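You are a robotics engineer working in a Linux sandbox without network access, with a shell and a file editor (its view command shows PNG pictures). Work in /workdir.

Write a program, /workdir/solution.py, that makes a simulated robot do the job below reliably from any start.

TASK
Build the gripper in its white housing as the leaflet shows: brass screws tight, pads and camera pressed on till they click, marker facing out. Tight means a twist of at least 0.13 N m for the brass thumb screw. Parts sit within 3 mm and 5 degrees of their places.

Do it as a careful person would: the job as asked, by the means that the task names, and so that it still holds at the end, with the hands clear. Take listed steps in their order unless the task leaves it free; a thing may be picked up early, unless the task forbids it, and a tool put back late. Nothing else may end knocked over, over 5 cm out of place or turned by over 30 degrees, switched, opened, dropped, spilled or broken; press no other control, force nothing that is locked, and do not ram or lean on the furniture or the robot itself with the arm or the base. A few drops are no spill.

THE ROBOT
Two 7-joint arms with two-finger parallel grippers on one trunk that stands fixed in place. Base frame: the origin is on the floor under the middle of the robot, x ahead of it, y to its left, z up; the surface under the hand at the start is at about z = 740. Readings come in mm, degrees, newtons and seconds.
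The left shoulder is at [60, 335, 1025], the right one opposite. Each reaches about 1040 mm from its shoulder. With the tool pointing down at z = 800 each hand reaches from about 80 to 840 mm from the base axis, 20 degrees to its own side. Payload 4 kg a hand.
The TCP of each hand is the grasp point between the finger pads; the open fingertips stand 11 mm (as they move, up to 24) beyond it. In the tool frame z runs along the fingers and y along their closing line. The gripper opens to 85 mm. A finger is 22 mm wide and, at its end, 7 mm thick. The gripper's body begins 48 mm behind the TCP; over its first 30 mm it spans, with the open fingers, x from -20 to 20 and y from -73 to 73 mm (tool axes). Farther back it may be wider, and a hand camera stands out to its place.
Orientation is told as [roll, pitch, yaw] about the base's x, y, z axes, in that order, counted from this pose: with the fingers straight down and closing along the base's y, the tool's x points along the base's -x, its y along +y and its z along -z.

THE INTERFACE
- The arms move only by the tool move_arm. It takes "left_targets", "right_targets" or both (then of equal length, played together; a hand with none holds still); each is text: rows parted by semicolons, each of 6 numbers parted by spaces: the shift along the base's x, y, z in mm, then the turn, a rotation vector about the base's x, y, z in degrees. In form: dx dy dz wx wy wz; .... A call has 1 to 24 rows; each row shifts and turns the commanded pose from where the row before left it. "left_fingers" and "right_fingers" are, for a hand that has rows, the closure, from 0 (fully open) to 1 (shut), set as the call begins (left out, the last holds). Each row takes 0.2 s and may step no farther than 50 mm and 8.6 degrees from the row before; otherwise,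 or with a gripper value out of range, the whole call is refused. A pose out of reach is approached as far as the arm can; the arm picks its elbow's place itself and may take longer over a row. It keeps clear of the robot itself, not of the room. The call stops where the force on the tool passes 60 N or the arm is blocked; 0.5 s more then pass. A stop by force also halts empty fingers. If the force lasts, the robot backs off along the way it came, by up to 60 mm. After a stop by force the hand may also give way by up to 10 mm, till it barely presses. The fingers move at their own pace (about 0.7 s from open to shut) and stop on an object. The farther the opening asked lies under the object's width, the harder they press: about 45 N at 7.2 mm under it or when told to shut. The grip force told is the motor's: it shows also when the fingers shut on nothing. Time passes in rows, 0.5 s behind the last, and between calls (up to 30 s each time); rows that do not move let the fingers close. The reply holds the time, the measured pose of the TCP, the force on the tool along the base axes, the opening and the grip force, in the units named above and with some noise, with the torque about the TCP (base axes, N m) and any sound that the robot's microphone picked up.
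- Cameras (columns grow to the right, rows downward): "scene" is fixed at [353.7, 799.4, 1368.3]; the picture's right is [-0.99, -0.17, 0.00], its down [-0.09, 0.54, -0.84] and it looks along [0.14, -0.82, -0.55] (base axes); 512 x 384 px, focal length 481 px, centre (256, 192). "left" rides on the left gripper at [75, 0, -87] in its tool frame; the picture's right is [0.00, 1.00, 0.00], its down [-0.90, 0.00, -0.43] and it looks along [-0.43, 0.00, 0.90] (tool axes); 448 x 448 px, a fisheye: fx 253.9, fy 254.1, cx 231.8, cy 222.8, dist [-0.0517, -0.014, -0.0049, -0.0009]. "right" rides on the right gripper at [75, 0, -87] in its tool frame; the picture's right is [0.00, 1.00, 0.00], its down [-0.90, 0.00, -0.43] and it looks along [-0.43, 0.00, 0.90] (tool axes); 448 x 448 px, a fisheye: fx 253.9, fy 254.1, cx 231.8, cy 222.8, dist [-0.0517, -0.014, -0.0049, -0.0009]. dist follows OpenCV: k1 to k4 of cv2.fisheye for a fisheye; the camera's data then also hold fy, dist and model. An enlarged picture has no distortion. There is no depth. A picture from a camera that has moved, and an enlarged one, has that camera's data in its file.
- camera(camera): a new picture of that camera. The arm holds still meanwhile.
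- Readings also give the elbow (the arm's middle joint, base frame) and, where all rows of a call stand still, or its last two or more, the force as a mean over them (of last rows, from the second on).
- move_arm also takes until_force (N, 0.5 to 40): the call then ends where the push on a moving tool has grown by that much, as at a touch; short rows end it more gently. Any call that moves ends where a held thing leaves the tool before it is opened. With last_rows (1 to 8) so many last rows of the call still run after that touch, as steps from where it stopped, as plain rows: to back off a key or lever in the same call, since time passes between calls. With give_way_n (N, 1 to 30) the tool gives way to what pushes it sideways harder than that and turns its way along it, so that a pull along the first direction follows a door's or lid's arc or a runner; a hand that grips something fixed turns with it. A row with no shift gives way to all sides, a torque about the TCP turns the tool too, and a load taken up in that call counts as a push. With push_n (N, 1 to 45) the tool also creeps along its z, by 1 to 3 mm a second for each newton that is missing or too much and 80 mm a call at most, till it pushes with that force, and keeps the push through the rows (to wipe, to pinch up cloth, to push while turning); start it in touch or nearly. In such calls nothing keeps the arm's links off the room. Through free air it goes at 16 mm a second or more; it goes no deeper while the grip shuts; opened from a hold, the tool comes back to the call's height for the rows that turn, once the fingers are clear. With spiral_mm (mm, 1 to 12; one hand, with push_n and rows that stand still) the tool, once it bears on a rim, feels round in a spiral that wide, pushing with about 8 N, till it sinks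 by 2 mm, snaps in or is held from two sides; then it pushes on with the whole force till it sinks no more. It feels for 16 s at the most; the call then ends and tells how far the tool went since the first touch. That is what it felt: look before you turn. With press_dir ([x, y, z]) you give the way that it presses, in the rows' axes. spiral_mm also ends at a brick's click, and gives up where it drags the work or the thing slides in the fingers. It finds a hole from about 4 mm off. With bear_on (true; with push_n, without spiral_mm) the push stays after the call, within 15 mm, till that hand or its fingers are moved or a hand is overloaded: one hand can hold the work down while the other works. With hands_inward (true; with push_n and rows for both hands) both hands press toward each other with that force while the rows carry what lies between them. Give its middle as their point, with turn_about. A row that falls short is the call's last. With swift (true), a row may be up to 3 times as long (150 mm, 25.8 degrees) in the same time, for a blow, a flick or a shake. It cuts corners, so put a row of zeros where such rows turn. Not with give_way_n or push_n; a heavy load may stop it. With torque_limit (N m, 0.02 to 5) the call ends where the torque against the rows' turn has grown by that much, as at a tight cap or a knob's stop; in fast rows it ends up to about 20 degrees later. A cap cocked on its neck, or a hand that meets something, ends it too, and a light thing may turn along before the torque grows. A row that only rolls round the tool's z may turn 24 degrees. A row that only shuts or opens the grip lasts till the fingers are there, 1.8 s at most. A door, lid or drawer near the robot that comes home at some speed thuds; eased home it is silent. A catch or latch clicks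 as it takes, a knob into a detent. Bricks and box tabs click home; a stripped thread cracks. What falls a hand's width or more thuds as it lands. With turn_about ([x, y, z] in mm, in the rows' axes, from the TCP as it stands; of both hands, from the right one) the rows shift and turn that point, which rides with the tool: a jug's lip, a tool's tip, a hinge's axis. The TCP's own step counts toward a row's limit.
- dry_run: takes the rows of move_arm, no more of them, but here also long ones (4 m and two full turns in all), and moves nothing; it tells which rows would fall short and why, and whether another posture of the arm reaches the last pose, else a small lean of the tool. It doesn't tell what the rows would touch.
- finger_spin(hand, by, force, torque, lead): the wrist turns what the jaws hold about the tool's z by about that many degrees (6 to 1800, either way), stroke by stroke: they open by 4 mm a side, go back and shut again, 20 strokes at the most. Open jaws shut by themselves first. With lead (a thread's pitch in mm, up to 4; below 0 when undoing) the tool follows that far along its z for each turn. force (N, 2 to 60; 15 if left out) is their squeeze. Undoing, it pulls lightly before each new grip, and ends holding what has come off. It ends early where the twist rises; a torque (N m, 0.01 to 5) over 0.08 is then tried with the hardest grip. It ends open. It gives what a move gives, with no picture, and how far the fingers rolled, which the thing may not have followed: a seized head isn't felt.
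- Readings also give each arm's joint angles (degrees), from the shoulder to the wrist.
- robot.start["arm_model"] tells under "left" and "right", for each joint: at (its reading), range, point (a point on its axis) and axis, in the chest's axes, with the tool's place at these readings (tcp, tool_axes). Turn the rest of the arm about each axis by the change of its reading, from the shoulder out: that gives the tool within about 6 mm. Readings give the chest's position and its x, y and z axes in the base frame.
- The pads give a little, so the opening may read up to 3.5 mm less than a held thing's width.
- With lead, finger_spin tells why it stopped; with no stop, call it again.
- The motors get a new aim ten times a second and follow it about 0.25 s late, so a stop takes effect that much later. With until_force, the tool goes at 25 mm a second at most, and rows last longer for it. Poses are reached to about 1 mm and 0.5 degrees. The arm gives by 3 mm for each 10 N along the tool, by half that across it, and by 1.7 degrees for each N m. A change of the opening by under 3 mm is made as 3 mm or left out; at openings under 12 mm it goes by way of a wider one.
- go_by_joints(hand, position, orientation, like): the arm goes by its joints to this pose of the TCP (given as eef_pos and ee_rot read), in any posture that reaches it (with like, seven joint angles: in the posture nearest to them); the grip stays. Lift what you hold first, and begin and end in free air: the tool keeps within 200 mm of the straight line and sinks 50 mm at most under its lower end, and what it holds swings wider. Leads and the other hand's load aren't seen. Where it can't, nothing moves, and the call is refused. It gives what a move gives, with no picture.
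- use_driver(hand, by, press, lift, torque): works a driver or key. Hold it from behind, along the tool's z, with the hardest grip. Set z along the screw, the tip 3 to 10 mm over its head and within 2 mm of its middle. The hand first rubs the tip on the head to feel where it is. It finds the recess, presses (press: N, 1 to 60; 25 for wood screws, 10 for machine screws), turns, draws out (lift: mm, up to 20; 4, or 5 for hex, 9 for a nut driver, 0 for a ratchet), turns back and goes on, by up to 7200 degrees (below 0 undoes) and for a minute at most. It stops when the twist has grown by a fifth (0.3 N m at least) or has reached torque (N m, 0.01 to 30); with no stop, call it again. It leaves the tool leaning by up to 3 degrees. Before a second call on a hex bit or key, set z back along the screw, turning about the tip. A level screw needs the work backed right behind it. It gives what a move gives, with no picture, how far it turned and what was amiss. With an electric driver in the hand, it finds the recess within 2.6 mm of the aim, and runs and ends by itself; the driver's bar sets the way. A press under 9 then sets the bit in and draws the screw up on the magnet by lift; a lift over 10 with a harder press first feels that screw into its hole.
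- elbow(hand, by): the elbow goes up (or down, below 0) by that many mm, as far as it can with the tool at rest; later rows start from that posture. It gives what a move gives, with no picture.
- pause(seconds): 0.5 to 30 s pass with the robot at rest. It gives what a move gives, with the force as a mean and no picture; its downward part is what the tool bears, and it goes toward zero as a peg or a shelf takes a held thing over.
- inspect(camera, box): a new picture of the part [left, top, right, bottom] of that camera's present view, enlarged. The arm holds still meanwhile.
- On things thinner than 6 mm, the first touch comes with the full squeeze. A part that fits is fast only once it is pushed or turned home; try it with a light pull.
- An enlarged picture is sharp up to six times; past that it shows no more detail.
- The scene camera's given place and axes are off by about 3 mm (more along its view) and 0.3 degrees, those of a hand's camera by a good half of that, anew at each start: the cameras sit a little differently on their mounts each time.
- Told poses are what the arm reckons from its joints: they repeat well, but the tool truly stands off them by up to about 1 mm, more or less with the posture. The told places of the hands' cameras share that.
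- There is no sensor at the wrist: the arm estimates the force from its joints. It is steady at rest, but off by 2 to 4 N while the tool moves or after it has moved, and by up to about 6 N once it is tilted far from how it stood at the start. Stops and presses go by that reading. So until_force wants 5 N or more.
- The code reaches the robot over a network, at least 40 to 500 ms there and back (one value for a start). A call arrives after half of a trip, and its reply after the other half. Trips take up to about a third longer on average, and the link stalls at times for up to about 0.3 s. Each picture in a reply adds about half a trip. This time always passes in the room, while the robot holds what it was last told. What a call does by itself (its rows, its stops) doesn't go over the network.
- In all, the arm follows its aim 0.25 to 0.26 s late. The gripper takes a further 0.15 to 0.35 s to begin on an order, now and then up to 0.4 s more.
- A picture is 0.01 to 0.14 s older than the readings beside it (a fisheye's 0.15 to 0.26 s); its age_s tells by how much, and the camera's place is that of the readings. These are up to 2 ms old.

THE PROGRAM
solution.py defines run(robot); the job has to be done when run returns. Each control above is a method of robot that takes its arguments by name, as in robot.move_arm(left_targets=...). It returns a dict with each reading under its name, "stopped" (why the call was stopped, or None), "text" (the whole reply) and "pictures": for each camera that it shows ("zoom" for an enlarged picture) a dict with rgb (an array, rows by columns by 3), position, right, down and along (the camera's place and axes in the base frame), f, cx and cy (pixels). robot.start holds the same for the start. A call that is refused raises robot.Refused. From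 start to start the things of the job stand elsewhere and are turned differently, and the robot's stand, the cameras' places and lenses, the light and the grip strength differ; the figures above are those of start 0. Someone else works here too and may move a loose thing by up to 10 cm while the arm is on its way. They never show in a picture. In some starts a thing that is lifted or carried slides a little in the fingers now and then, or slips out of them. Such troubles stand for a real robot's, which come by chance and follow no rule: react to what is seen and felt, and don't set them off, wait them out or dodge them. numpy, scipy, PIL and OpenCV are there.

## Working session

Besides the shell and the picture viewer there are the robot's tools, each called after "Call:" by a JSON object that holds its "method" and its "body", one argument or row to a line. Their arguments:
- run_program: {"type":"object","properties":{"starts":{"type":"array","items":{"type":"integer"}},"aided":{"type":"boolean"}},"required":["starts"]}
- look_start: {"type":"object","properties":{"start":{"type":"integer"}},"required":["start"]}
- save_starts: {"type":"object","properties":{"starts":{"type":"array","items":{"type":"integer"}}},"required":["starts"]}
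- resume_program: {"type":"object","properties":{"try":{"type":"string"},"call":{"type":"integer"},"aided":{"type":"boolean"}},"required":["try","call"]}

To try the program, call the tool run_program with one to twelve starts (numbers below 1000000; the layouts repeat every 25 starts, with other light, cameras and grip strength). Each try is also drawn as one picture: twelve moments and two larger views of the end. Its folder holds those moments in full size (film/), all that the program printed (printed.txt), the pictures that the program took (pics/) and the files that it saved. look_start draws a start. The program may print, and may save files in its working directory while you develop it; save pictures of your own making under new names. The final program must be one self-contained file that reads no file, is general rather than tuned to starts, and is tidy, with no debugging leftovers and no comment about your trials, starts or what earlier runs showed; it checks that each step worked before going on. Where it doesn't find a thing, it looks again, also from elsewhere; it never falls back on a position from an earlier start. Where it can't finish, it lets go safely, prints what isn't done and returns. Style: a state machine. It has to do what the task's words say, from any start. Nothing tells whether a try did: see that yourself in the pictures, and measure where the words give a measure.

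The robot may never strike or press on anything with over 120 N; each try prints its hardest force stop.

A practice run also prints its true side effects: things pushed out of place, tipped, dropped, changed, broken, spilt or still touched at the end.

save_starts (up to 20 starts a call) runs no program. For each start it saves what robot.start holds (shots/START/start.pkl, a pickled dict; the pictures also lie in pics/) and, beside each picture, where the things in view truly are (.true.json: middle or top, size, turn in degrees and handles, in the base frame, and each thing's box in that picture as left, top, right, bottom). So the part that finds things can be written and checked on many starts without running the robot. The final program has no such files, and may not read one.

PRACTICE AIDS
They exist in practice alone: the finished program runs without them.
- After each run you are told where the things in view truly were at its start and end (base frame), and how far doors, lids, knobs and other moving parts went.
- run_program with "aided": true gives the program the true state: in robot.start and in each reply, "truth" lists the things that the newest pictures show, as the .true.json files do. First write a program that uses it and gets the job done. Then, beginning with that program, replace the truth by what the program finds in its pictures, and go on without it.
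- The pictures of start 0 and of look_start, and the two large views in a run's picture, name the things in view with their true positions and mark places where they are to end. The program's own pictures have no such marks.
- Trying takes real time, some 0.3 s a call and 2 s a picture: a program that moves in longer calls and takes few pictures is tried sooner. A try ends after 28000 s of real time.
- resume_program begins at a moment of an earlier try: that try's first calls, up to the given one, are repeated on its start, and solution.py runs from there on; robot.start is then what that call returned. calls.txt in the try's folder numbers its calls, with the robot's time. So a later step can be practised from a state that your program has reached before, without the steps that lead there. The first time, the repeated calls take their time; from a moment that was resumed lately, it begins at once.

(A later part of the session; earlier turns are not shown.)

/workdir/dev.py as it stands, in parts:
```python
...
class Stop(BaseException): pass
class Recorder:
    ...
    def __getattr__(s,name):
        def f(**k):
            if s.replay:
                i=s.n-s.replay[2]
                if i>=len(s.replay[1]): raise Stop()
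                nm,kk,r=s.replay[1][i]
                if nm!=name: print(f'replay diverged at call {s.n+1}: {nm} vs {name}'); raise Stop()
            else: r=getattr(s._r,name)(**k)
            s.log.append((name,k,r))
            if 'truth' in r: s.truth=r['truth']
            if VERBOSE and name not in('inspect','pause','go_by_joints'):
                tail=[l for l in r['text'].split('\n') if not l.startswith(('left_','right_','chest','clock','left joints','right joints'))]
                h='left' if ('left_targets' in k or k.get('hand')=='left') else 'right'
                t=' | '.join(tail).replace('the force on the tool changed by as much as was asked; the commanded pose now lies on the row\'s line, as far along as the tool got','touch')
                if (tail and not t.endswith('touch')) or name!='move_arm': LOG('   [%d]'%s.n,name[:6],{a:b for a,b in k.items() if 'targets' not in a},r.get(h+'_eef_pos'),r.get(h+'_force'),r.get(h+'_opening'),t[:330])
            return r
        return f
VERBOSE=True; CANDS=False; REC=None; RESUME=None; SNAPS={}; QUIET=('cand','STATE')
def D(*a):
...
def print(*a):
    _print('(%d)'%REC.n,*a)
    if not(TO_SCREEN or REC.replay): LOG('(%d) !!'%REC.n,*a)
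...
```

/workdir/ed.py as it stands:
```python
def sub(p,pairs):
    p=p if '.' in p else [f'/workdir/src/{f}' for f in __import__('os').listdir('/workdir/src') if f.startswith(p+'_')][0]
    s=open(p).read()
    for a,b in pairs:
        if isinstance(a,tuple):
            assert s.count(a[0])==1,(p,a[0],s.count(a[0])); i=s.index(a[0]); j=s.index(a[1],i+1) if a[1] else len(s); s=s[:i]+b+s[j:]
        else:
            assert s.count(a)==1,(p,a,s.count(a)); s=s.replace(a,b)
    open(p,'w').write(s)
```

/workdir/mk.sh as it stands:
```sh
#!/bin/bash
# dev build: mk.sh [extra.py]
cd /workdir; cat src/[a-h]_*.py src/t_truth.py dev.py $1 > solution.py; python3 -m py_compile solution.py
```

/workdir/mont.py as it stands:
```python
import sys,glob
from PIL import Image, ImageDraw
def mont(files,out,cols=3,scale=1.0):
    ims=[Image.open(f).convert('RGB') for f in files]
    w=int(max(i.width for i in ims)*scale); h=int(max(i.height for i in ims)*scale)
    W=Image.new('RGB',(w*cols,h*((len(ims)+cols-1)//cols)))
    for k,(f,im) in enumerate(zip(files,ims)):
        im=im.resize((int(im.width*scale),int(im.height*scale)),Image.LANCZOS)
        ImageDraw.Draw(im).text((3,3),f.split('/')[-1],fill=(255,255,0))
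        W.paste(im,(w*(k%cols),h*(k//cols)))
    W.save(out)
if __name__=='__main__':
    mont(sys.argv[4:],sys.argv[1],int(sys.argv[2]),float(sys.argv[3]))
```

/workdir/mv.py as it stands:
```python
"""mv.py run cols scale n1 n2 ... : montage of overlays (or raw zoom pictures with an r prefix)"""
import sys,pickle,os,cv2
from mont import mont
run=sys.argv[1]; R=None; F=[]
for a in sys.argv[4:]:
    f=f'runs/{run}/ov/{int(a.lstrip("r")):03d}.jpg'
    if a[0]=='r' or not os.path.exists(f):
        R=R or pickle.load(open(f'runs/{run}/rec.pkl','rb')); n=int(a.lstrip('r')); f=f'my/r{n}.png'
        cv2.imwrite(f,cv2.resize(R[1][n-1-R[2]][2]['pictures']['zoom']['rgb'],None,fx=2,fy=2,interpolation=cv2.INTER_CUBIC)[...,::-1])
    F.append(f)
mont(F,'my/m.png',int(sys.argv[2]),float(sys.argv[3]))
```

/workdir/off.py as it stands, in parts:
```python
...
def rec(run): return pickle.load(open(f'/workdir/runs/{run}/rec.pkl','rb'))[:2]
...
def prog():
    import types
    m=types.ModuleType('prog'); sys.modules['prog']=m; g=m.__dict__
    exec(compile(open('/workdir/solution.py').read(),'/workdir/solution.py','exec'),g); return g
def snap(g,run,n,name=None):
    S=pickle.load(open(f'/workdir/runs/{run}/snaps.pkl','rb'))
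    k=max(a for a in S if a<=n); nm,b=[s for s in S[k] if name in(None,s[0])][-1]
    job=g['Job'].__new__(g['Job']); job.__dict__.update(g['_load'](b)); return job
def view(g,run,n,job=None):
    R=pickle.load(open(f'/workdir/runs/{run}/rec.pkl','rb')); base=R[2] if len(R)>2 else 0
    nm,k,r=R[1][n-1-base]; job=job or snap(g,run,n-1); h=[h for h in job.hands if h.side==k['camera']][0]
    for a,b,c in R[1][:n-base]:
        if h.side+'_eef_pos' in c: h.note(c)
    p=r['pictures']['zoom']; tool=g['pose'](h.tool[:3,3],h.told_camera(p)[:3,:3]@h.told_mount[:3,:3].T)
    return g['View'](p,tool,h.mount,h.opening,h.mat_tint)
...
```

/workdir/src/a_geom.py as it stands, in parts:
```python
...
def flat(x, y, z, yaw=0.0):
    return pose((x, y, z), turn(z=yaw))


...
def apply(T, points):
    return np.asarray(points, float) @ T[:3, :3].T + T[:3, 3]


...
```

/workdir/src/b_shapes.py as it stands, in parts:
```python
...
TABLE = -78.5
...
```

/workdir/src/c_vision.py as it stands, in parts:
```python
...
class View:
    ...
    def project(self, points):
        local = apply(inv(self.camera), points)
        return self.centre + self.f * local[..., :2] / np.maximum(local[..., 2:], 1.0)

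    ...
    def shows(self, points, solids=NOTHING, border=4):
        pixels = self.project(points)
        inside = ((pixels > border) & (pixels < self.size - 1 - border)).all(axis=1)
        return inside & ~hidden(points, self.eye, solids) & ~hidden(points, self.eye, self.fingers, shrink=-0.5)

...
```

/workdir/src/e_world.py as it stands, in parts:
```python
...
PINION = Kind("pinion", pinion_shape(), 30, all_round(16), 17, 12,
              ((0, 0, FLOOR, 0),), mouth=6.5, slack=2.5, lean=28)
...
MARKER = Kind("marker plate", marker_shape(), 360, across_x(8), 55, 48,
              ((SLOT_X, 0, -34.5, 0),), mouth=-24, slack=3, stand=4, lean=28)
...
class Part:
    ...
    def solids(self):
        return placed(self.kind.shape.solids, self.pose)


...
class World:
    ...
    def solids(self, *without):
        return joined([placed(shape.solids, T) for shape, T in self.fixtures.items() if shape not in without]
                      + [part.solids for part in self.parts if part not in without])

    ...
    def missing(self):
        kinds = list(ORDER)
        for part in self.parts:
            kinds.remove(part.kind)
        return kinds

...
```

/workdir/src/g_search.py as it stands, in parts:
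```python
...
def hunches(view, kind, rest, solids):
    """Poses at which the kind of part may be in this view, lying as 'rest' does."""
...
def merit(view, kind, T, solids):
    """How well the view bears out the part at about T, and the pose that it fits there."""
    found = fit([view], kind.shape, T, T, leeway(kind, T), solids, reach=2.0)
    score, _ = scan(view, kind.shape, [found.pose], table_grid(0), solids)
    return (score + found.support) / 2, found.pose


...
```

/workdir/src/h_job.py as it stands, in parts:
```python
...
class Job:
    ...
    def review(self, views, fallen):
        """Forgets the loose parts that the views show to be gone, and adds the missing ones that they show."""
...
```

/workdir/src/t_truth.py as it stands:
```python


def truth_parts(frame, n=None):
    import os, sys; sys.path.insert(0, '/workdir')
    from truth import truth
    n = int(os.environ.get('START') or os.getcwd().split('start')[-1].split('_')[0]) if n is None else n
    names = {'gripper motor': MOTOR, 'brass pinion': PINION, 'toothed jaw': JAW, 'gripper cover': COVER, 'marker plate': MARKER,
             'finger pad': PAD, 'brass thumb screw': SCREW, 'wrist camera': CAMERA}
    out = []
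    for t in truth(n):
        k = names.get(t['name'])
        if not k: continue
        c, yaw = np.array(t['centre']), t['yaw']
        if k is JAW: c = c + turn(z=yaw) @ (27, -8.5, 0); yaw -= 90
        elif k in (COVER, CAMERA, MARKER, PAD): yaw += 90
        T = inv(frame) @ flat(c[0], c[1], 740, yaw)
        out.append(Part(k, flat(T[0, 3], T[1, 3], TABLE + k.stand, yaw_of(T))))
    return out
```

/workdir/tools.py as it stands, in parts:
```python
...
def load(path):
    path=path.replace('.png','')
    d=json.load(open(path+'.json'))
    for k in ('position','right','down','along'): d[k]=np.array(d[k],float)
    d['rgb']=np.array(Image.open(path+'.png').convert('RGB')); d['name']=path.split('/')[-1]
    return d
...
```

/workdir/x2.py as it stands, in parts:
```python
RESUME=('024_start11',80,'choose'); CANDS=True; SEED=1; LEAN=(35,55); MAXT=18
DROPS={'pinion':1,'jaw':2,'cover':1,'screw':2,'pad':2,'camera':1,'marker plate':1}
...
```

View /workdir/my/m.png

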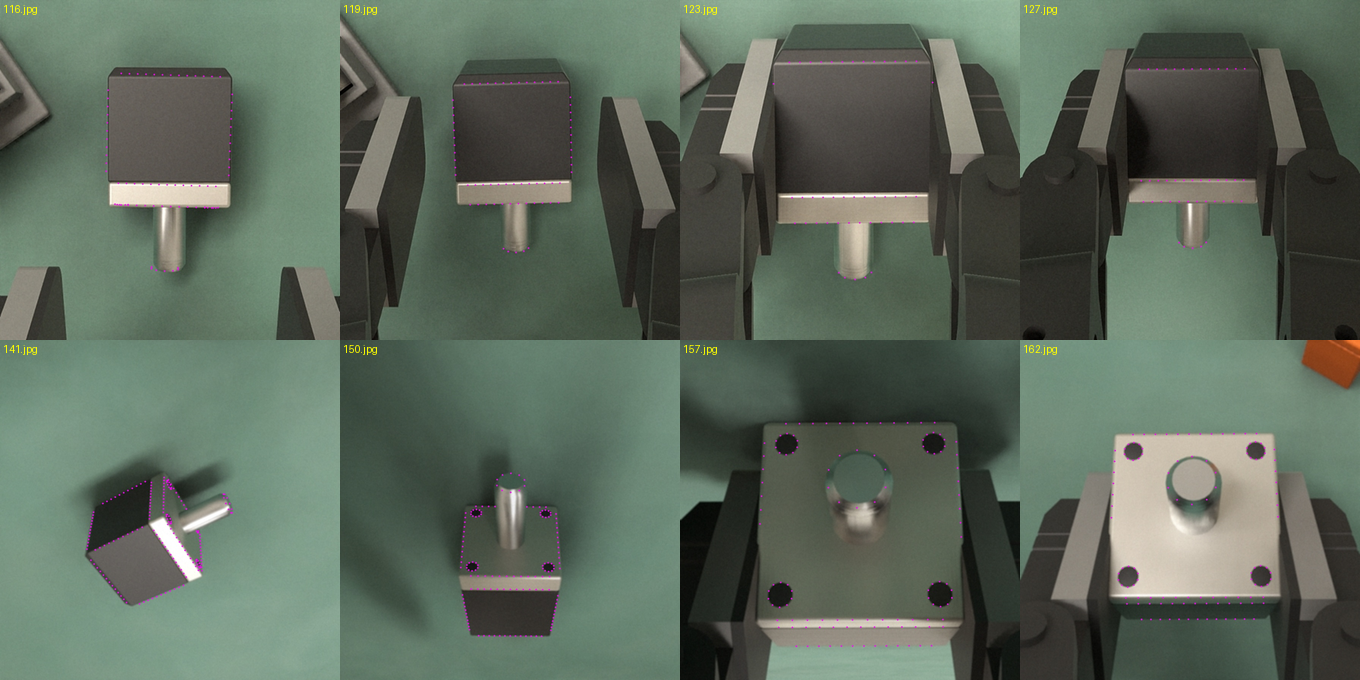

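```bash
cd /workdir; cat > t10.py <<'E'
"""t10.py run snapcall KIND from to : candidates of a kind in the views between two calls"""
import off,sys,pickle,numpy as np,cv2
g=off.prog(); globals().update({k:v for k,v in g.items() if k[0]!='_' and k!='print'}); np.set_printoptions(precision=2,suppress=True,linewidth=170)
run=sys.argv[1]; K=g[sys.argv[3]]; S,L,b=pickle.load(open(f'runs/{run}/rec.pkl','rb'))
ns=[n for n in range(int(sys.argv[4]),int(sys.argv[5])+1) if L[n-1-b][0]=='inspect']
job=off.snap(g,run,int(sys.argv[2])); W=job.world; V=[off.view(g,run,n,job) for n in ns]
P=[p for p in W.parts if p.kind is K][0]; sol=W.solids(P); F=[]
for n,v in zip(ns,V):
    sh=v.shows(apply(P.pose,K.shape.skin),sol).mean()
    if sh>0:
        print(n,sh,v.project(P.middle),merit(v,K,P.pose,sol)[0],[T[:2,3] for T in hunches(v,K,flat(0,0,TABLE+K.stand),sol)])
        cv2.imwrite(f'my/r{n}.png',v.rgb[...,::-1]); F.append(f'my/r{n}.png')
from mont import mont
mont(F,'my/m.png',4,0.8)
E
python3 t10.py 024_start11 142 PINION 44 142
```

```text
65 1.0 [340.24 317.38] 0.7111050774311197 [array([-256.93,  151.22])]
80 1.0 [176.24 372.83] 0.7186236775527566 [array([-257.13,  151.27])]
127 1.0 [302.92 396.53] 0.8537929103924677 [array([-256.77,  153.55])]
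139 0.22916666666666666 [  5.22 430.21] 0.5780217435799146 [array([-257.8 ,  151.66])]
142 1.0 [153.58 231.1 ] 0.8219085494677225 [array([-257.19,  152.53])]
```

View /workdir/my/m.png

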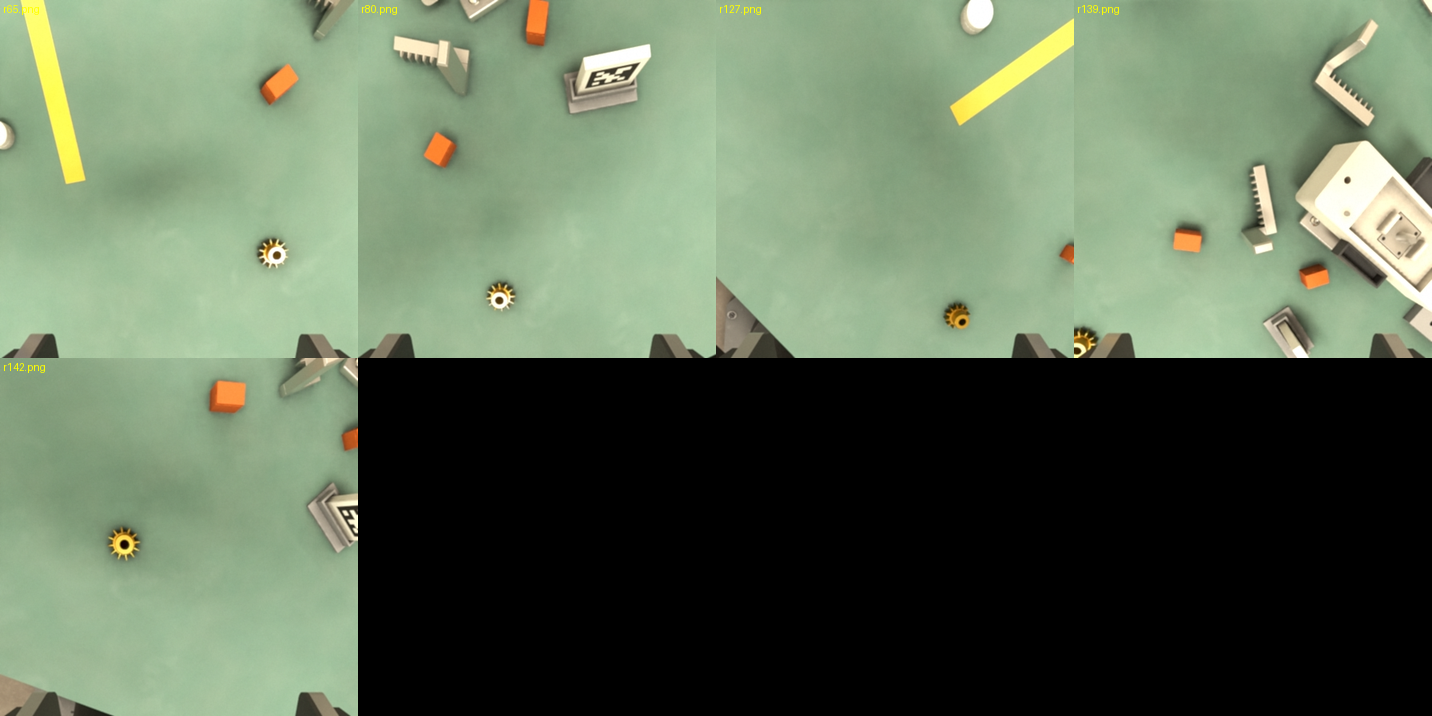

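```bash
cd /workdir; python3 - <<'E'
from ed import sub
sub('g',[('''    """The marker plate's plain outline fits other things rather well, so more is asked of it."""
    return 0.76 if kind is MARKER else 0.66''','''    """The marker plate's plain outline fits other things rather well, and the pinion's teeth fit nothing else."""
    return {MARKER: 0.76, PINION: 0.56}.get(kind, 0.66)''')])
sub('h',[('''        self.review(views, fallen=self.surveys > 1)
        return self.choose''','''        self.review(views, fallen=self.surveys > 1)
        return self.survey if self.surveys == 1 and self.world.missing() else self.choose''')])
E
sed -i "s/'024_start11',80/'024_start11',142/" x2.py; ./mk.sh x2.py
```

```text
(no output)
```

Call:
{"method": "resume_program", "body": {
  "try": "024_start11",
  "call": 142,
  "aided": true
}}

```text
start 11: the simulator could not run this start; take another
```

```bash
cd /workdir; ls runs | tail -3; ls runs/027* 2>/dev/null; cat runs/027*/log.txt 2>/dev/null | cut -c1-220 | tail -60
```

```text
025_start2
026_start2
027_start11
log.txt
ov
pics
printed.txt
solution.py
(7998) cand screw 0.55 0.66 [  56.06 -255.34  -76.84] 65.01 122.94 True True
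(7998) cand screw 0.5 0.69 [  56.59 -256.45  -75.13] 71.9 147.97 True True
(7998) world pad -71,9 | pad -116,130 | cam 39,273 | mar -137,-18 | scr -31,-291 (off 29) tilt 90 missing ['screw']
   truth [([714.0, -213.0, 753.0], -22.0, 180), ([634.0, -274.0, 749.0], -7.0, 90)] mine [(array([ 634., -274.,  749.]), 90)]
(8004) cand screw 0.96 0.67 [  47.58 -243.06  -78.46] 0.0 0.0 True True
(8004) cand screw 0.81 0.58 [  42.97 -245.91  -78.52] 0.01 0.0 False False
(8004) cand screw 0.68 0.71 [  60.96 -233.46  -76.74] 65.0 -145.86 False False
(8004) cand screw 0.63 0.68 [  66.62 -239.95  -76.77] 65.0 -171.41 False False
(8004) world pad -71,9 | pad -116,130 | cam 39,273 | mar -137,-18 | scr -31,-291 (off 29) tilt 90 | scr 48,-243 (off 41) missing []
(8016) cand screw 0.54 0.66 [  55.49 -255.63  -76.87] 65.01 120.94 True True
(8016) cand screw 0.47 0.69 [  56.39 -256.46  -75.16] 71.7 107.87 True True
(8016) world pad -71,9 | pad -116,130 | cam 39,273 | mar -137,-18 | scr -31,-291 (off 29) tilt 90 missing ['screw']
   truth [([714.0, -213.0, 753.0], -22.0, 180), ([634.0, -274.0, 749.0], -7.0, 90)] mine [(array([ 634., -274.,  749.]), 90)]
(8022) cand screw 0.88 0.57 [  47.69 -242.94  -78.46] 0.0 0.0 True True
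(8022) cand screw 0.83 0.58 [  43.14 -246.37  -78.52] 0.01 0.0 False False
(8022) cand screw 0.67 0.72 [  62.87 -237.27  -76.75] 65.0 -158.89 False False
(8022) cand screw 0.61 0.66 [  66.59 -238.06  -76.75] 65.0 -164.78 False False
(8022) world pad -71,9 | pad -116,130 | cam 39,273 | mar -137,-18 | scr -31,-291 (off 29) tilt 90 | scr 48,-243 (off 41) missing []
(8034) cand screw 0.53 0.67 [  55.85 -255.71  -76.8 ] 64.99 121.57 True True
(8034) cand screw 0.5 0.69 [  56.69 -256.55  -75.51] 71.06 154.08 True True
(8034) world pad -71,9 | pad -116,130 | cam 39,273 | mar -137,-18 | scr -31,-291 (off 29) tilt 90 missing ['screw']
   truth [([714.0, -213.0, 753.0], -22.0, 180), ([634.0, -274.0, 749.0], -7.0, 90)] mine [(array([ 634., -274.,  749.]), 90)]
(8040) cand screw 0.96 0.66 [  47.72 -243.12  -78.47] 0.0 -0.0 True True
(8040) cand screw 0.83 0.58 [  43.44 -246.2   -78.53] 0.01 -0.0 False False
(8040) cand screw 0.61 0.69 [  66.82 -241.37  -76.78] 65.0 -175.03 False False
(8040) cand screw 0.68 0.58 [  56.56 -229.    -76.74] 64.99 -122.43 False False
(8040) world pad -71,9 | pad -116,130 | cam 39,273 | mar -137,-18 | scr -31,-291 (off 29) tilt 90 | scr 48,-243 (off 41) missing []
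(8052) cand screw 0.55 0.67 [  55.5  -255.74  -76.89] 65.01 120.94 True True
(8052) cand screw 0.5 0.7 [  56.27 -256.52  -75.33] 71.26 102.1 True True
(8052) world pad -71,9 | pad -116,130 | cam 39,273 | mar -137,-18 | scr -31,-291 (off 29) tilt 90 missing ['screw']
   truth [([714.0, -213.0, 753.0], -22.0, 180), ([634.0, -274.0, 749.0], -7.0, 90)] mine [(array([ 634., -274.,  749.]), 90)]
(8058) cand screw 0.88 0.55 [  47.89 -243.11  -78.47] 0.0 0.0 True True
(8058) cand screw 0.81 0.58 [  43.14 -246.35  -78.53] 0.01 -0.0 False False
(8058) cand screw 0.66 0.71 [  61.51 -234.57  -76.74] 65.0 -148.67 False False
(8058) cand screw 0.59 0.64 [  47.9  -261.86  -76.76] 65.0 90.14 False False
(8058) world pad -71,9 | pad -116,130 | cam 39,273 | mar -137,-18 | scr -31,-291 (off 29) tilt 90 | scr 48,-243 (off 41) missing []
(8070) cand screw 0.54 0.67 [  55.79 -255.62  -76.87] 65.01 120.93 True True
(8070) cand screw 0.5 0.69 [  56.7  -256.46  -74.91] 72.53 140.08 True True
(8070) cand screw 0.59 0.56 [  47.27 -243.07  -78.48] 1.35 -4.43 True True
(8070) world pad -71,9 | pad -116,130 | cam 39,273 | mar -137,-18 | scr -31,-291 (off 29) tilt 90 missing ['screw']
   truth [([714.0, -213.0, 753.0], -22.0, 180), ([634.0, -274.0, 749.0], -7.0, 90)] mine [(array([ 634., -274.,  749.]), 90)]
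(8076) cand screw 0.89 0.55 [  47.67 -243.01  -78.46] 0.0 -0.0 True True
(8076) cand screw 0.82 0.58 [  43.27 -246.06  -78.54] 0.01 -0.0 False False
(8076) cand screw 0.62 0.7 [  65.46 -237.58  -76.77] 64.99 -162.87 False False
(8076) cand screw 0.67 0.6 [  56.46 -228.84  -76.74] 64.99 -122.61 False False
(8076) world pad -71,9 | pad -116,130 | cam 39,273 | mar -137,-18 | scr -31,-291 (off 29) tilt 90 | scr 48,-243 (off 41) missing []
(8088) cand screw 0.54 0.67 [  55.88 -255.84  -76.84] 65.0 121.57 True True
(8088) cand screw 0.51 0.69 [  56.65 -256.78  -75.07] 72.15 70.58 True True
(8088) cand screw 0.6 0.56 [  47.48 -242.82  -78.49] 1.14 21.62 True True
(8088) world pad -71,9 | pad -116,130 | cam 39,273 | mar -137,-18 | scr -31,-291 (off 29) tilt 90 missing ['screw']
   truth [([714.0, -213.0, 753.0], -22.0, 180), ([634.0, -274.0, 749.0], -7.0, 90)] mine [(array([ 634., -274.,  749.]), 90)]
(8094) cand screw 0.89 0.55 [  47.88 -243.03  -78.47] 0.0 0.0 True True
(8094) cand screw 0.84 0.58 [  43.16 -246.18  -78.53] 0.01 0.0 False False
(8094) cand screw 0.69 0.62 [  57.88 -230.05  -76.74] 64.99 -128.97 False False
(8094) cand screw 0.55 0.62 [  29.22 -246.54  -76.76] 65.0 10.44 False False
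(8094) world pad -71,9 | pad -116,130 | cam 39,273 | mar -137,-18 | scr -31,-291 (off 29) tilt 90 | scr 48,-243 (off 41) missing []
(8106) cand screw 0.55 0.67 [  55.91 -255.52  -76.87] 65.01 121.6 True True
(8106) cand screw 0.5 0.69 [  56.82 -256.4   -74.86] 72.76 139.21 True True
(8106) world pad -71,9 | pad -116,130 | cam 39,273 | mar -137,-18 | scr -31,-291 (off 29) tilt 90 missing ['screw']
   truth [([714.0, -213.0, 753.0], -22.0, 180), ([634.0, -274.0, 749.0], -7.0, 90)] mine [(array([ 634., -274.,  749.]), 90)]
```

```bash
cd /workdir; python3 - <<'E'
from ed import sub
sub('dev.py',[('''            else: r=getattr(s._r,name)(**k)
''','''            else:
                if _time.time()-T0>WATCHDOG: print('WATCHDOG'); raise Stop()
                r=getattr(s._r,name)(**k)
'''),('VERBOSE=True;','T0=_time.time(); WATCHDOG=1700; VERBOSE=True;')])
E
du -sh runs/027_start11; df -h /workdir | tail -1; awk '/^\(([0-9]{3})\)|^   |^TEST/' runs/027_start11/log.txt | head -175 | grep -v "cand.*False" | cut -c1-215
```

```text
1.1G	runs/027_start11
/dev/vda        252G  6.6G   75G   9% /
(142) plan pinion left 0.6 -0.0 [  0.    0.  -10.5] 0.0 lean 0.0
(145) sight 1.0 0.9 120 [-0.53 -1.32 -0.15 -0.    0.    4.82]
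(148) sight 0.96 0.98 103 [-0.09 -0.02 -0.19  0.01 -0.    0.  ]
(152) gripped 15.1 36.2 0.89 53 [ 0.17  0.54 -0.06 -0.19  0.02  0.52]
TEST DROP pinion
(157) !! test: let go
(165) cand pinion 0.76 0.87 [-261.77  139.29  -78.51] 0.0 12.41 True True
(165) world jaw 82,123 | jaw -77,86 | cov 61,-171 | scr 48,-284 | scr -58,-281 | pad -71,9 | pad -116,130 | cam 39,273 | mar -137,-18 | pin -262,139 (off 13) missing []
(177) cand pinion 0.97 0.7 [-261.42  138.47  -78.47] 0.02 16.04 True True
(177) world jaw 82,123 | jaw -77,86 | cov 61,-171 | scr 48,-284 | scr -58,-281 | pad -71,9 | pad -116,130 | cam 39,273 | mar -137,-18 | pin -261,138 (off 14) missing []
   truth [([404.0, 168.0, 750.0], 46.0, 0)] mine [(array([404., 169., 750.]), 0)]
(177) plan pinion left 0.44 -0.0 [  0.    0.  -10.5] 30.0 lean 0.0
(180) sight 1.0 0.92 120 [-0.34  0.44 -0.05 -0.   -0.01 -0.11]
(183) sight 1.03 0.92 103 [ 0.09 -0.27 -0.09 -0.    0.    0.02]
(187) gripped 15.1 35.9 0.81 54 [ 0.08 -0.42 -0.09 -0.   -0.08 -0.35]
(191) in hand 0.85 54 [-0.03 -0.02] free 0.87 [-0.84 -0.05  0.85  0.09 -0.64  0.04]
(192) anchor 0.78 67 [ 0.02 -0.65 -0.06]
(195) lowered [-0.54 -0.44 -0.4   0.02  0.02  0.07] [-1.5 -1.6  3.5]
(201) sight 0.78 0.68 116 [-0.32 -0.68 -0.16  0.    0.   -6.74]
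(201) plan jaw left 1.21 -0.0 [  0.  -36.  -10.5] 180.0 lean 3.5
(204) sight 1.1 0.94 160 [-0.2   0.11 -0.09  0.01  0.03  0.06]
(207) sight 1.08 0.94 185 [-0.08 -0.33 -0.06 -0.01  0.01 -0.06]
(211) gripped 8.1 35.8 0.91 150 [-0.04 -0.34 -0.02 -0.   -0.01  0.1 ]
TEST DROP jaw
(216) !! test: let go
(224) world jaw 82,123 | cov 61,-171 | scr 48,-284 | scr -58,-281 | pad -71,9 | pad -116,130 | cam 39,273 | mar -137,-18 missing ['jaw']
(227) cand jaw 0.57 0.61 [-99.02  94.58 -78.49] 0.01 -50.32 True True
(227) cand jaw 0.56 0.61 [-99.    94.57 -78.49] 0.01 -50.42 True True
(227) cand jaw 0.68 0.48 [-98.35 116.15 -74.51] 90.0 130.4 True True
(227) world jaw 82,123 | cov 61,-171 | scr 48,-284 | scr -58,-281 | pad -71,9 | pad -116,130 | cam 39,273 | mar -137,-18 | jaw -98,116 (off 36) tilt 90 missing []
(240) cand jaw 0.64 0.56 [-105.85  108.96  -74.44] 89.98 129.36 True True
(240) cand jaw 0.59 0.57 [-105.84  108.96  -74.34] 90.12 129.33 True True
(240) world jaw 82,123 | cov 61,-171 | scr 48,-284 | scr -58,-281 | pad -71,9 | pad -116,130 | cam 39,273 | mar -137,-18 missing ['jaw']
   truth [([539.0, 112.0, 771.0], 111.0, 90), ([742.0, 125.0, 773.0], 96.0, 0)] mine [(array([743., 126., 773.]), 0)]
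(246) cand jaw 0.77 0.82 [-104.46  110.41  -74.44] 90.04 129.49 True True
(246) world jaw 82,123 | cov 61,-171 | scr 48,-284 | scr -58,-281 | pad -71,9 | pad -116,130 | cam 39,273 | mar -137,-18 | jaw -104,110 (off 36) tilt 90 missing []
(258) cand jaw 0.71 0.63 [-105.82  109.07  -74.57] 90.03 129.29 True True
(258) world jaw 82,123 | cov 61,-171 | scr 48,-284 | scr -58,-281 | pad -71,9 | pad -116,130 | cam 39,273 | mar -137,-18 | jaw -106,109 (off 36) tilt 90 missing []
   truth [([539.0, 112.0, 771.0], 111.0, 90), ([742.0, 125.0, 773.0], 96.0, 0)] mine [(array([743., 126., 773.]), 0), (array([540., 113., 771.]), 90)]
(258) plan jaw left 1.25 0.0 [  0.   36.  -10.5] 0.0 lean 3.5
(261) sight 1.01 0.9 146 [ 0.28 -0.3   0.02  0.01  0.   -0.15]
(264) sight 1.02 0.89 165 [ 0.24 -0.17  0.07  0.   -0.01 -0.16]
(268) gripped 8.1 36.1 0.82 110 [ 0.39  0.57  0.1  -0.04 -0.02 -0.52]
TEST DROP jaw
(273) !! test: let go
(281) cand jaw 0.62 0.59 [ 92.13  97.33 -74.49] 90.0 13.84 True True
(281) cand jaw 0.62 0.59 [ 92.22  97.01 -74.47] 90.04 13.86 True True
(281) cand jaw 0.52 0.64 [ 71.81 109.27 -78.51] 0.02 -166.75 True True
(281) world cov 61,-171 | scr 48,-284 | scr -58,-281 | pad -71,9 | pad -116,130 | cam 39,273 | mar -137,-18 | jaw -106,109 (off 36) tilt 90 missing ['jaw']
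(284) cand jaw 0.62 0.59 [ 92.13  97.33 -74.49] 90.0 13.84 True True
(284) cand jaw 0.63 0.59 [ 92.22  97.01 -74.47] 90.04 13.86 True True
(284) cand jaw 0.63 0.53 [ 92.39  93.19 -69.25] 94.43 13.09 True True
(284) cand jaw 0.63 0.53 [ 92.38  93.19 -69.25] 94.43 13.08 True True
(284) cand jaw 0.51 0.64 [ 71.81 109.27 -78.51] 0.02 -166.75 True True
(284) world cov 61,-171 | scr 48,-284 | scr -58,-281 | pad -71,9 | pad -116,130 | cam 39,273 | mar -137,-18 | jaw -106,109 (off 36) tilt 90 missing ['jaw']
(287) cand jaw 0.56 0.66 [ 72.07 109.23 -78.51] 0.0 -166.31 True True
(287) cand jaw 0.61 0.58 [ 92.13  97.33 -74.49] 90.0 13.84 True True
(287) cand jaw 0.62 0.58 [ 92.22  97.01 -74.47] 90.04 13.86 True True
(287) world cov 61,-171 | scr 48,-284 | scr -58,-281 | pad -71,9 | pad -116,130 | cam 39,273 | mar -137,-18 | jaw -106,109 (off 36) tilt 90 missing ['jaw']
(290) cand jaw 0.65 0.82 [ 89.88 107.59 -74.5 ] 90.01 13.89 True True
(290) world cov 61,-171 | scr 48,-284 | scr -58,-281 | pad -71,9 | pad -116,130 | cam 39,273 | mar -137,-18 | jaw -106,109 (off 36) tilt 90 | jaw 90,108 (off 17) tilt 90 missing []
(303) cand jaw 0.78 0.72 [ 89.59 107.09 -74.51] 89.95 13.38 True True
(303) world cov 61,-171 | scr 48,-284 | scr -58,-281 | pad -71,9 | pad -116,130 | cam 39,273 | mar -137,-18 | jaw -106,109 (off 36) tilt 90 | jaw 90,107 (off 17) tilt 90 missing []
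   truth [([539.0, 112.0, 771.0], 111.0, 90), ([739.0, 168.0, 771.0], -47.0, 90)] mine [(array([540., 113., 771.]), 90), (array([739., 167., 772.]), 90)]
(303) plan jaw left 13.23 -0.0 [-219.31  119.23  -78.5 ] -30.0 lean 45.0
(306) sight 0.59 0.66 180 [ 0.21 -2.97  0.2   0.02 -0.01 -0.18]
(309) sight 0.7 0.28 180 [ 6.72 -2.6  -0.01 -0.   -0.    6.07]
(313) gripped 16.1 35.4 0.39 148 [-0.14  1.05  0.33  0.88  0.25 -0.35]
(318) in hand 0.53 148 [ 0.56 -0.09] free 0.73 [-3.08 -0.03  2.5  -0.46  0.88  0.5 ]
(324) plan jaw left 0.04 -0.0 [  0.   36.  -10.5] 0.0 lean 0.0
(327) sight 1.02 0.71 164 [-0.54 -2.68  0.11 -0.01  0.03 -0.02]
(330) sight 1.0 0.74 172 [ 0.17  0.    0.    0.02 -0.    0.13]
(334) gripped 8.1 36.4 0.86 112 [ 0.18 -0.01 -0.02  0.05  0.02  0.34]
(338) in hand 0.83 112 [ 0.05 -0.12] free 0.9 [-0.29  0.17  0.48 -0.11  0.02  0.14]
(339) anchor 0.84 125 [-0.17 -0.25  0.09]
(342) lowered [ 0.17 -0.47  0.05 -0.01 -0.11 -0.1 ] [ 1.5 -1.4  3.6]
(348) sight 0.96 0.84 156 [-0.56 -0.57 -0.07  0.04 -0.02  0.07]
(348) plan jaw left 15.88 -0.0 [-260.69   80.77  -78.5 ] 150.0 lean 55.0
(351) sight 0.64 0.83 180 [ 0.14 -0.44  0.02  0.02 -0.01  0.25]
(354) sight 0.65 0.18 180 [-3.09  6.23  0.04 -0.02  0.01  7.36]
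(358) gripped 16.1 35.4 0.72 159 [-0.29  0.52  0.06  0.13  0.09  0.5 ]
(362) in hand 0.74 159 [0.03 0.09] free 0.71 [-0.13 -0.09 -0.34  0.03 -0.14 -0.24]
(367) plan jaw left 1.19 -0.0 [  0.  -36.  -10.5] 180.0 lean 3.5
(370) sight 1.09 0.94 159 [ 0.31  0.29 -0.04 -0.    0.03  0.27]
(373) sight 1.05 0.91 188 [ 0.05 -0.08 -0.1  -0.02  0.02 -0.08]
(377) gripped 8.1 35.5 0.89 158 [-0.33 -0.21  0.    0.15 -0.07 -0.03]
(382) in hand 0.88 159 [-0.25 -0.03] free 0.74 [-1.28 -0.04 -0.39  0.48 -5.63 -0.08]
(383) anchor 0.53 115 [ 0.02 -0.72 -0.31]
(386) lowered [ 0.27  0.56 -0.26  0.03 -0.28  0.22] [ 0.7 -1.4  2.2]
(392) sight 0.92 0.84 189 [ 0.26  0.31  0.05 -0.02 -0.02  0.01]
(392) plan cover right 2.76 -0.0 [0. 0. 0.] 180.0 lean 3.5
(396) sight 0.95 0.97 243 [ 0.23 -0.03  0.05 -0.01  0.   -0.06]
(397) made up [-0.65 -1.3  -3.19 -0.01  0.2   0.07]
(401) sight 0.96 0.96 227 [ 0.06 -0.08 -0.04  0.    0.    0.01]
(405) gripped 58.0 35.5 0.93 193 [ 0.47  0.12 -0.01 -0.02  0.07  0.02]
TEST DROP cover
(410) !! test: let go
(418) cand cover 0.96 0.84 [  66.85 -179.35  -66.55] 0.0 177.02 True True
(418) world scr 48,-284 | scr -58,-281 | pad -71,9 | pad -116,130 | cam 39,273 | mar -137,-18 | cov 67,-179 (off 11) missing []
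(430) cand cover 0.97 0.83 [  66.81 -179.51  -66.68] 0.02 176.95 True True
(430) world scr 48,-284 | scr -58,-281 | pad -71,9 | pad -116,130 | cam 39,273 | mar -137,-18 | cov 67,-180 (off 11) missing []
   truth [([732.0, -149.0, 754.0], -93.0, 0)] mine [(array([ 733., -149.,  755.]), 0)]
(430) plan cover right 2.95 -0.0 [0. 0. 0.] 180.0 lean 3.5
(433) sight 0.93 0.98 243 [ 0.28  0.39  0.03 -0.    0.    0.06]
(434) made up [-1.73  0.78 -3.08 -0.03  0.29  0.06]
(438) sight 0.95 0.98 223 [-0.2   0.    0.08  0.    0.   -0.01]
(442) gripped 58.0 35.1 0.93 193 [ 0.51 -0.02 -0.01 -0.01  0.11 -0.03]
(446) in hand 0.88 193 [0.03 0.02] free 0.87 [-0.02 -0.06 -0.03  0.03 -0.    0.  ]
(447) anchor 0.36 14 [-1.01 -0.25 -0.24]
(450) lowered [-0.12 -0.11  0.57 -0.02  0.26 -0.01] [2.7 1.4 0.7]
(456) sight 0.94 0.85 211 [-0.49 -0.32  0.05  0.   -0.   -0.12]
(456) plan screw right 0.23 -0.0 [  0. -72.  -1.] 45.0 lean 0.0
(459) sight 1.0 0.46 82 [ 0.61 -0.76  0.02 -0.    0.02  0.  ]
(462) sight 0.85 0.41 83 [-0.54  0.43  0.04  0.   -0.   -0.  ]
(466) gripped 17.9 35.9 0.54 65 [-0.06 -0.44  0.14  0.24 -0.23  1.08]
TEST DROP screw
(471) !! test: let go
(479) cand screw 0.77 0.76 [ -31.05 -291.81  -69.65] 89.98 -97.62 True True
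(479) world scr 48,-284 | pad -71,9 | pad -116,130 | cam 39,273 | mar -137,-18 | scr -31,-292 (off 29) tilt 90 missing []
(491) cand screw 0.74 0.82 [ -30.82 -291.36  -69.88] 90.04 83.79 True True
(491) world scr 48,-284 | pad -71,9 | pad -116,130 | cam 39,273 | mar -137,-18 | scr -31,-291 (off 29) tilt 90 missing []
   truth [([714.0, -254.0, 753.0], 23.0, 0), ([634.0, -274.0, 749.0], -7.0, 90)] mine [(array([ 714., -254.,  753.]), 0), (array([ 634., -274.,  749.]), 90)]
(491) plan screw right 0.23 0.0 [  0. -72.  -1.] 60.0 lean 0.0
(494) sight 0.99 0.52 79 [ 0.28 -0.26  0.15  0.    0.01 -0.  ]
(497) sight 0.85 0.53 83 [ 0.23 -0.36  0.15  0.   -0.01 -0.  ]
(501) gripped 17.9 36.1 0.38 63 [ 0.46 -0.11  0.27 -0.36 -0.33 -2.69]
TEST DROP screw
(506) !! test: let go
(514) cand screw 0.93 0.65 [  47.67 -244.07  -78.51] 0.02 -0.0 True True
(514) world pad -71,9 | pad -116,130 | cam 39,273 | mar -137,-18 | scr -31,-291 (off 29) tilt 90 | scr 48,-244 (off 40) missing []
(526) cand screw 0.52 0.68 [  55.73 -255.67  -76.89] 65.0 121.28 True True
(526) cand screw 0.5 0.69 [  57.03 -256.53  -74.54] 73.68 113.79 True True
(526) world pad -71,9 | pad -116,130 | cam 39,273 | mar -137,-18 | scr -31,-291 (off 29) tilt 90 missing ['screw']
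   truth [([714.0, -213.0, 753.0], -22.0, 180), ([634.0, -274.0, 749.0], -7.0, 90)] mine [(array([ 634., -274.,  749.]), 90)]
(532) cand screw 0.94 0.67 [  47.83 -243.06  -78.47] 0.0 0.0 True True
(532) world pad -71,9 | pad -116,130 | cam 39,273 | mar -137,-18 | scr -31,-291 (off 29) tilt 90 | scr 48,-243 (off 41) missing []
(544) cand screw 0.53 0.67 [  55.85 -255.78  -76.84] 65.01 121.23 True True
(544) cand screw 0.49 0.69 [  56.82 -256.71  -74.6 ] 73.31 110.43 True True
(544) world pad -71,9 | pad -116,130 | cam 39,273 | mar -137,-18 | scr -31,-291 (off 29) tilt 90 missing ['screw']
   truth [([714.0, -213.0, 753.0], -22.0, 180), ([634.0, -274.0, 749.0], -7.0, 90)] mine [(array([ 634., -274.,  749.]), 90)]
(550) cand screw 0.89 0.56 [  47.82 -243.03  -78.46] 0.0 -0.0 True True
```

```bash
cd /workdir; ls runs/027_start11/pics | head -3; cd runs/027_start11; ls ov | awk -F. '$1>560' | sed 's/^/ov\//' | xargs rm; ls pics | awk -F_ '$1+0>560' | sed 's/^/pics\//' | xargs rm; cd ../..; python3 mv.py 027_start11 4 0.39 249 255 258 294 297 303 306 309 354 358 517 520
```

```text
1000_zoom.json
1000_zoom.png
1003_zoom.json
```

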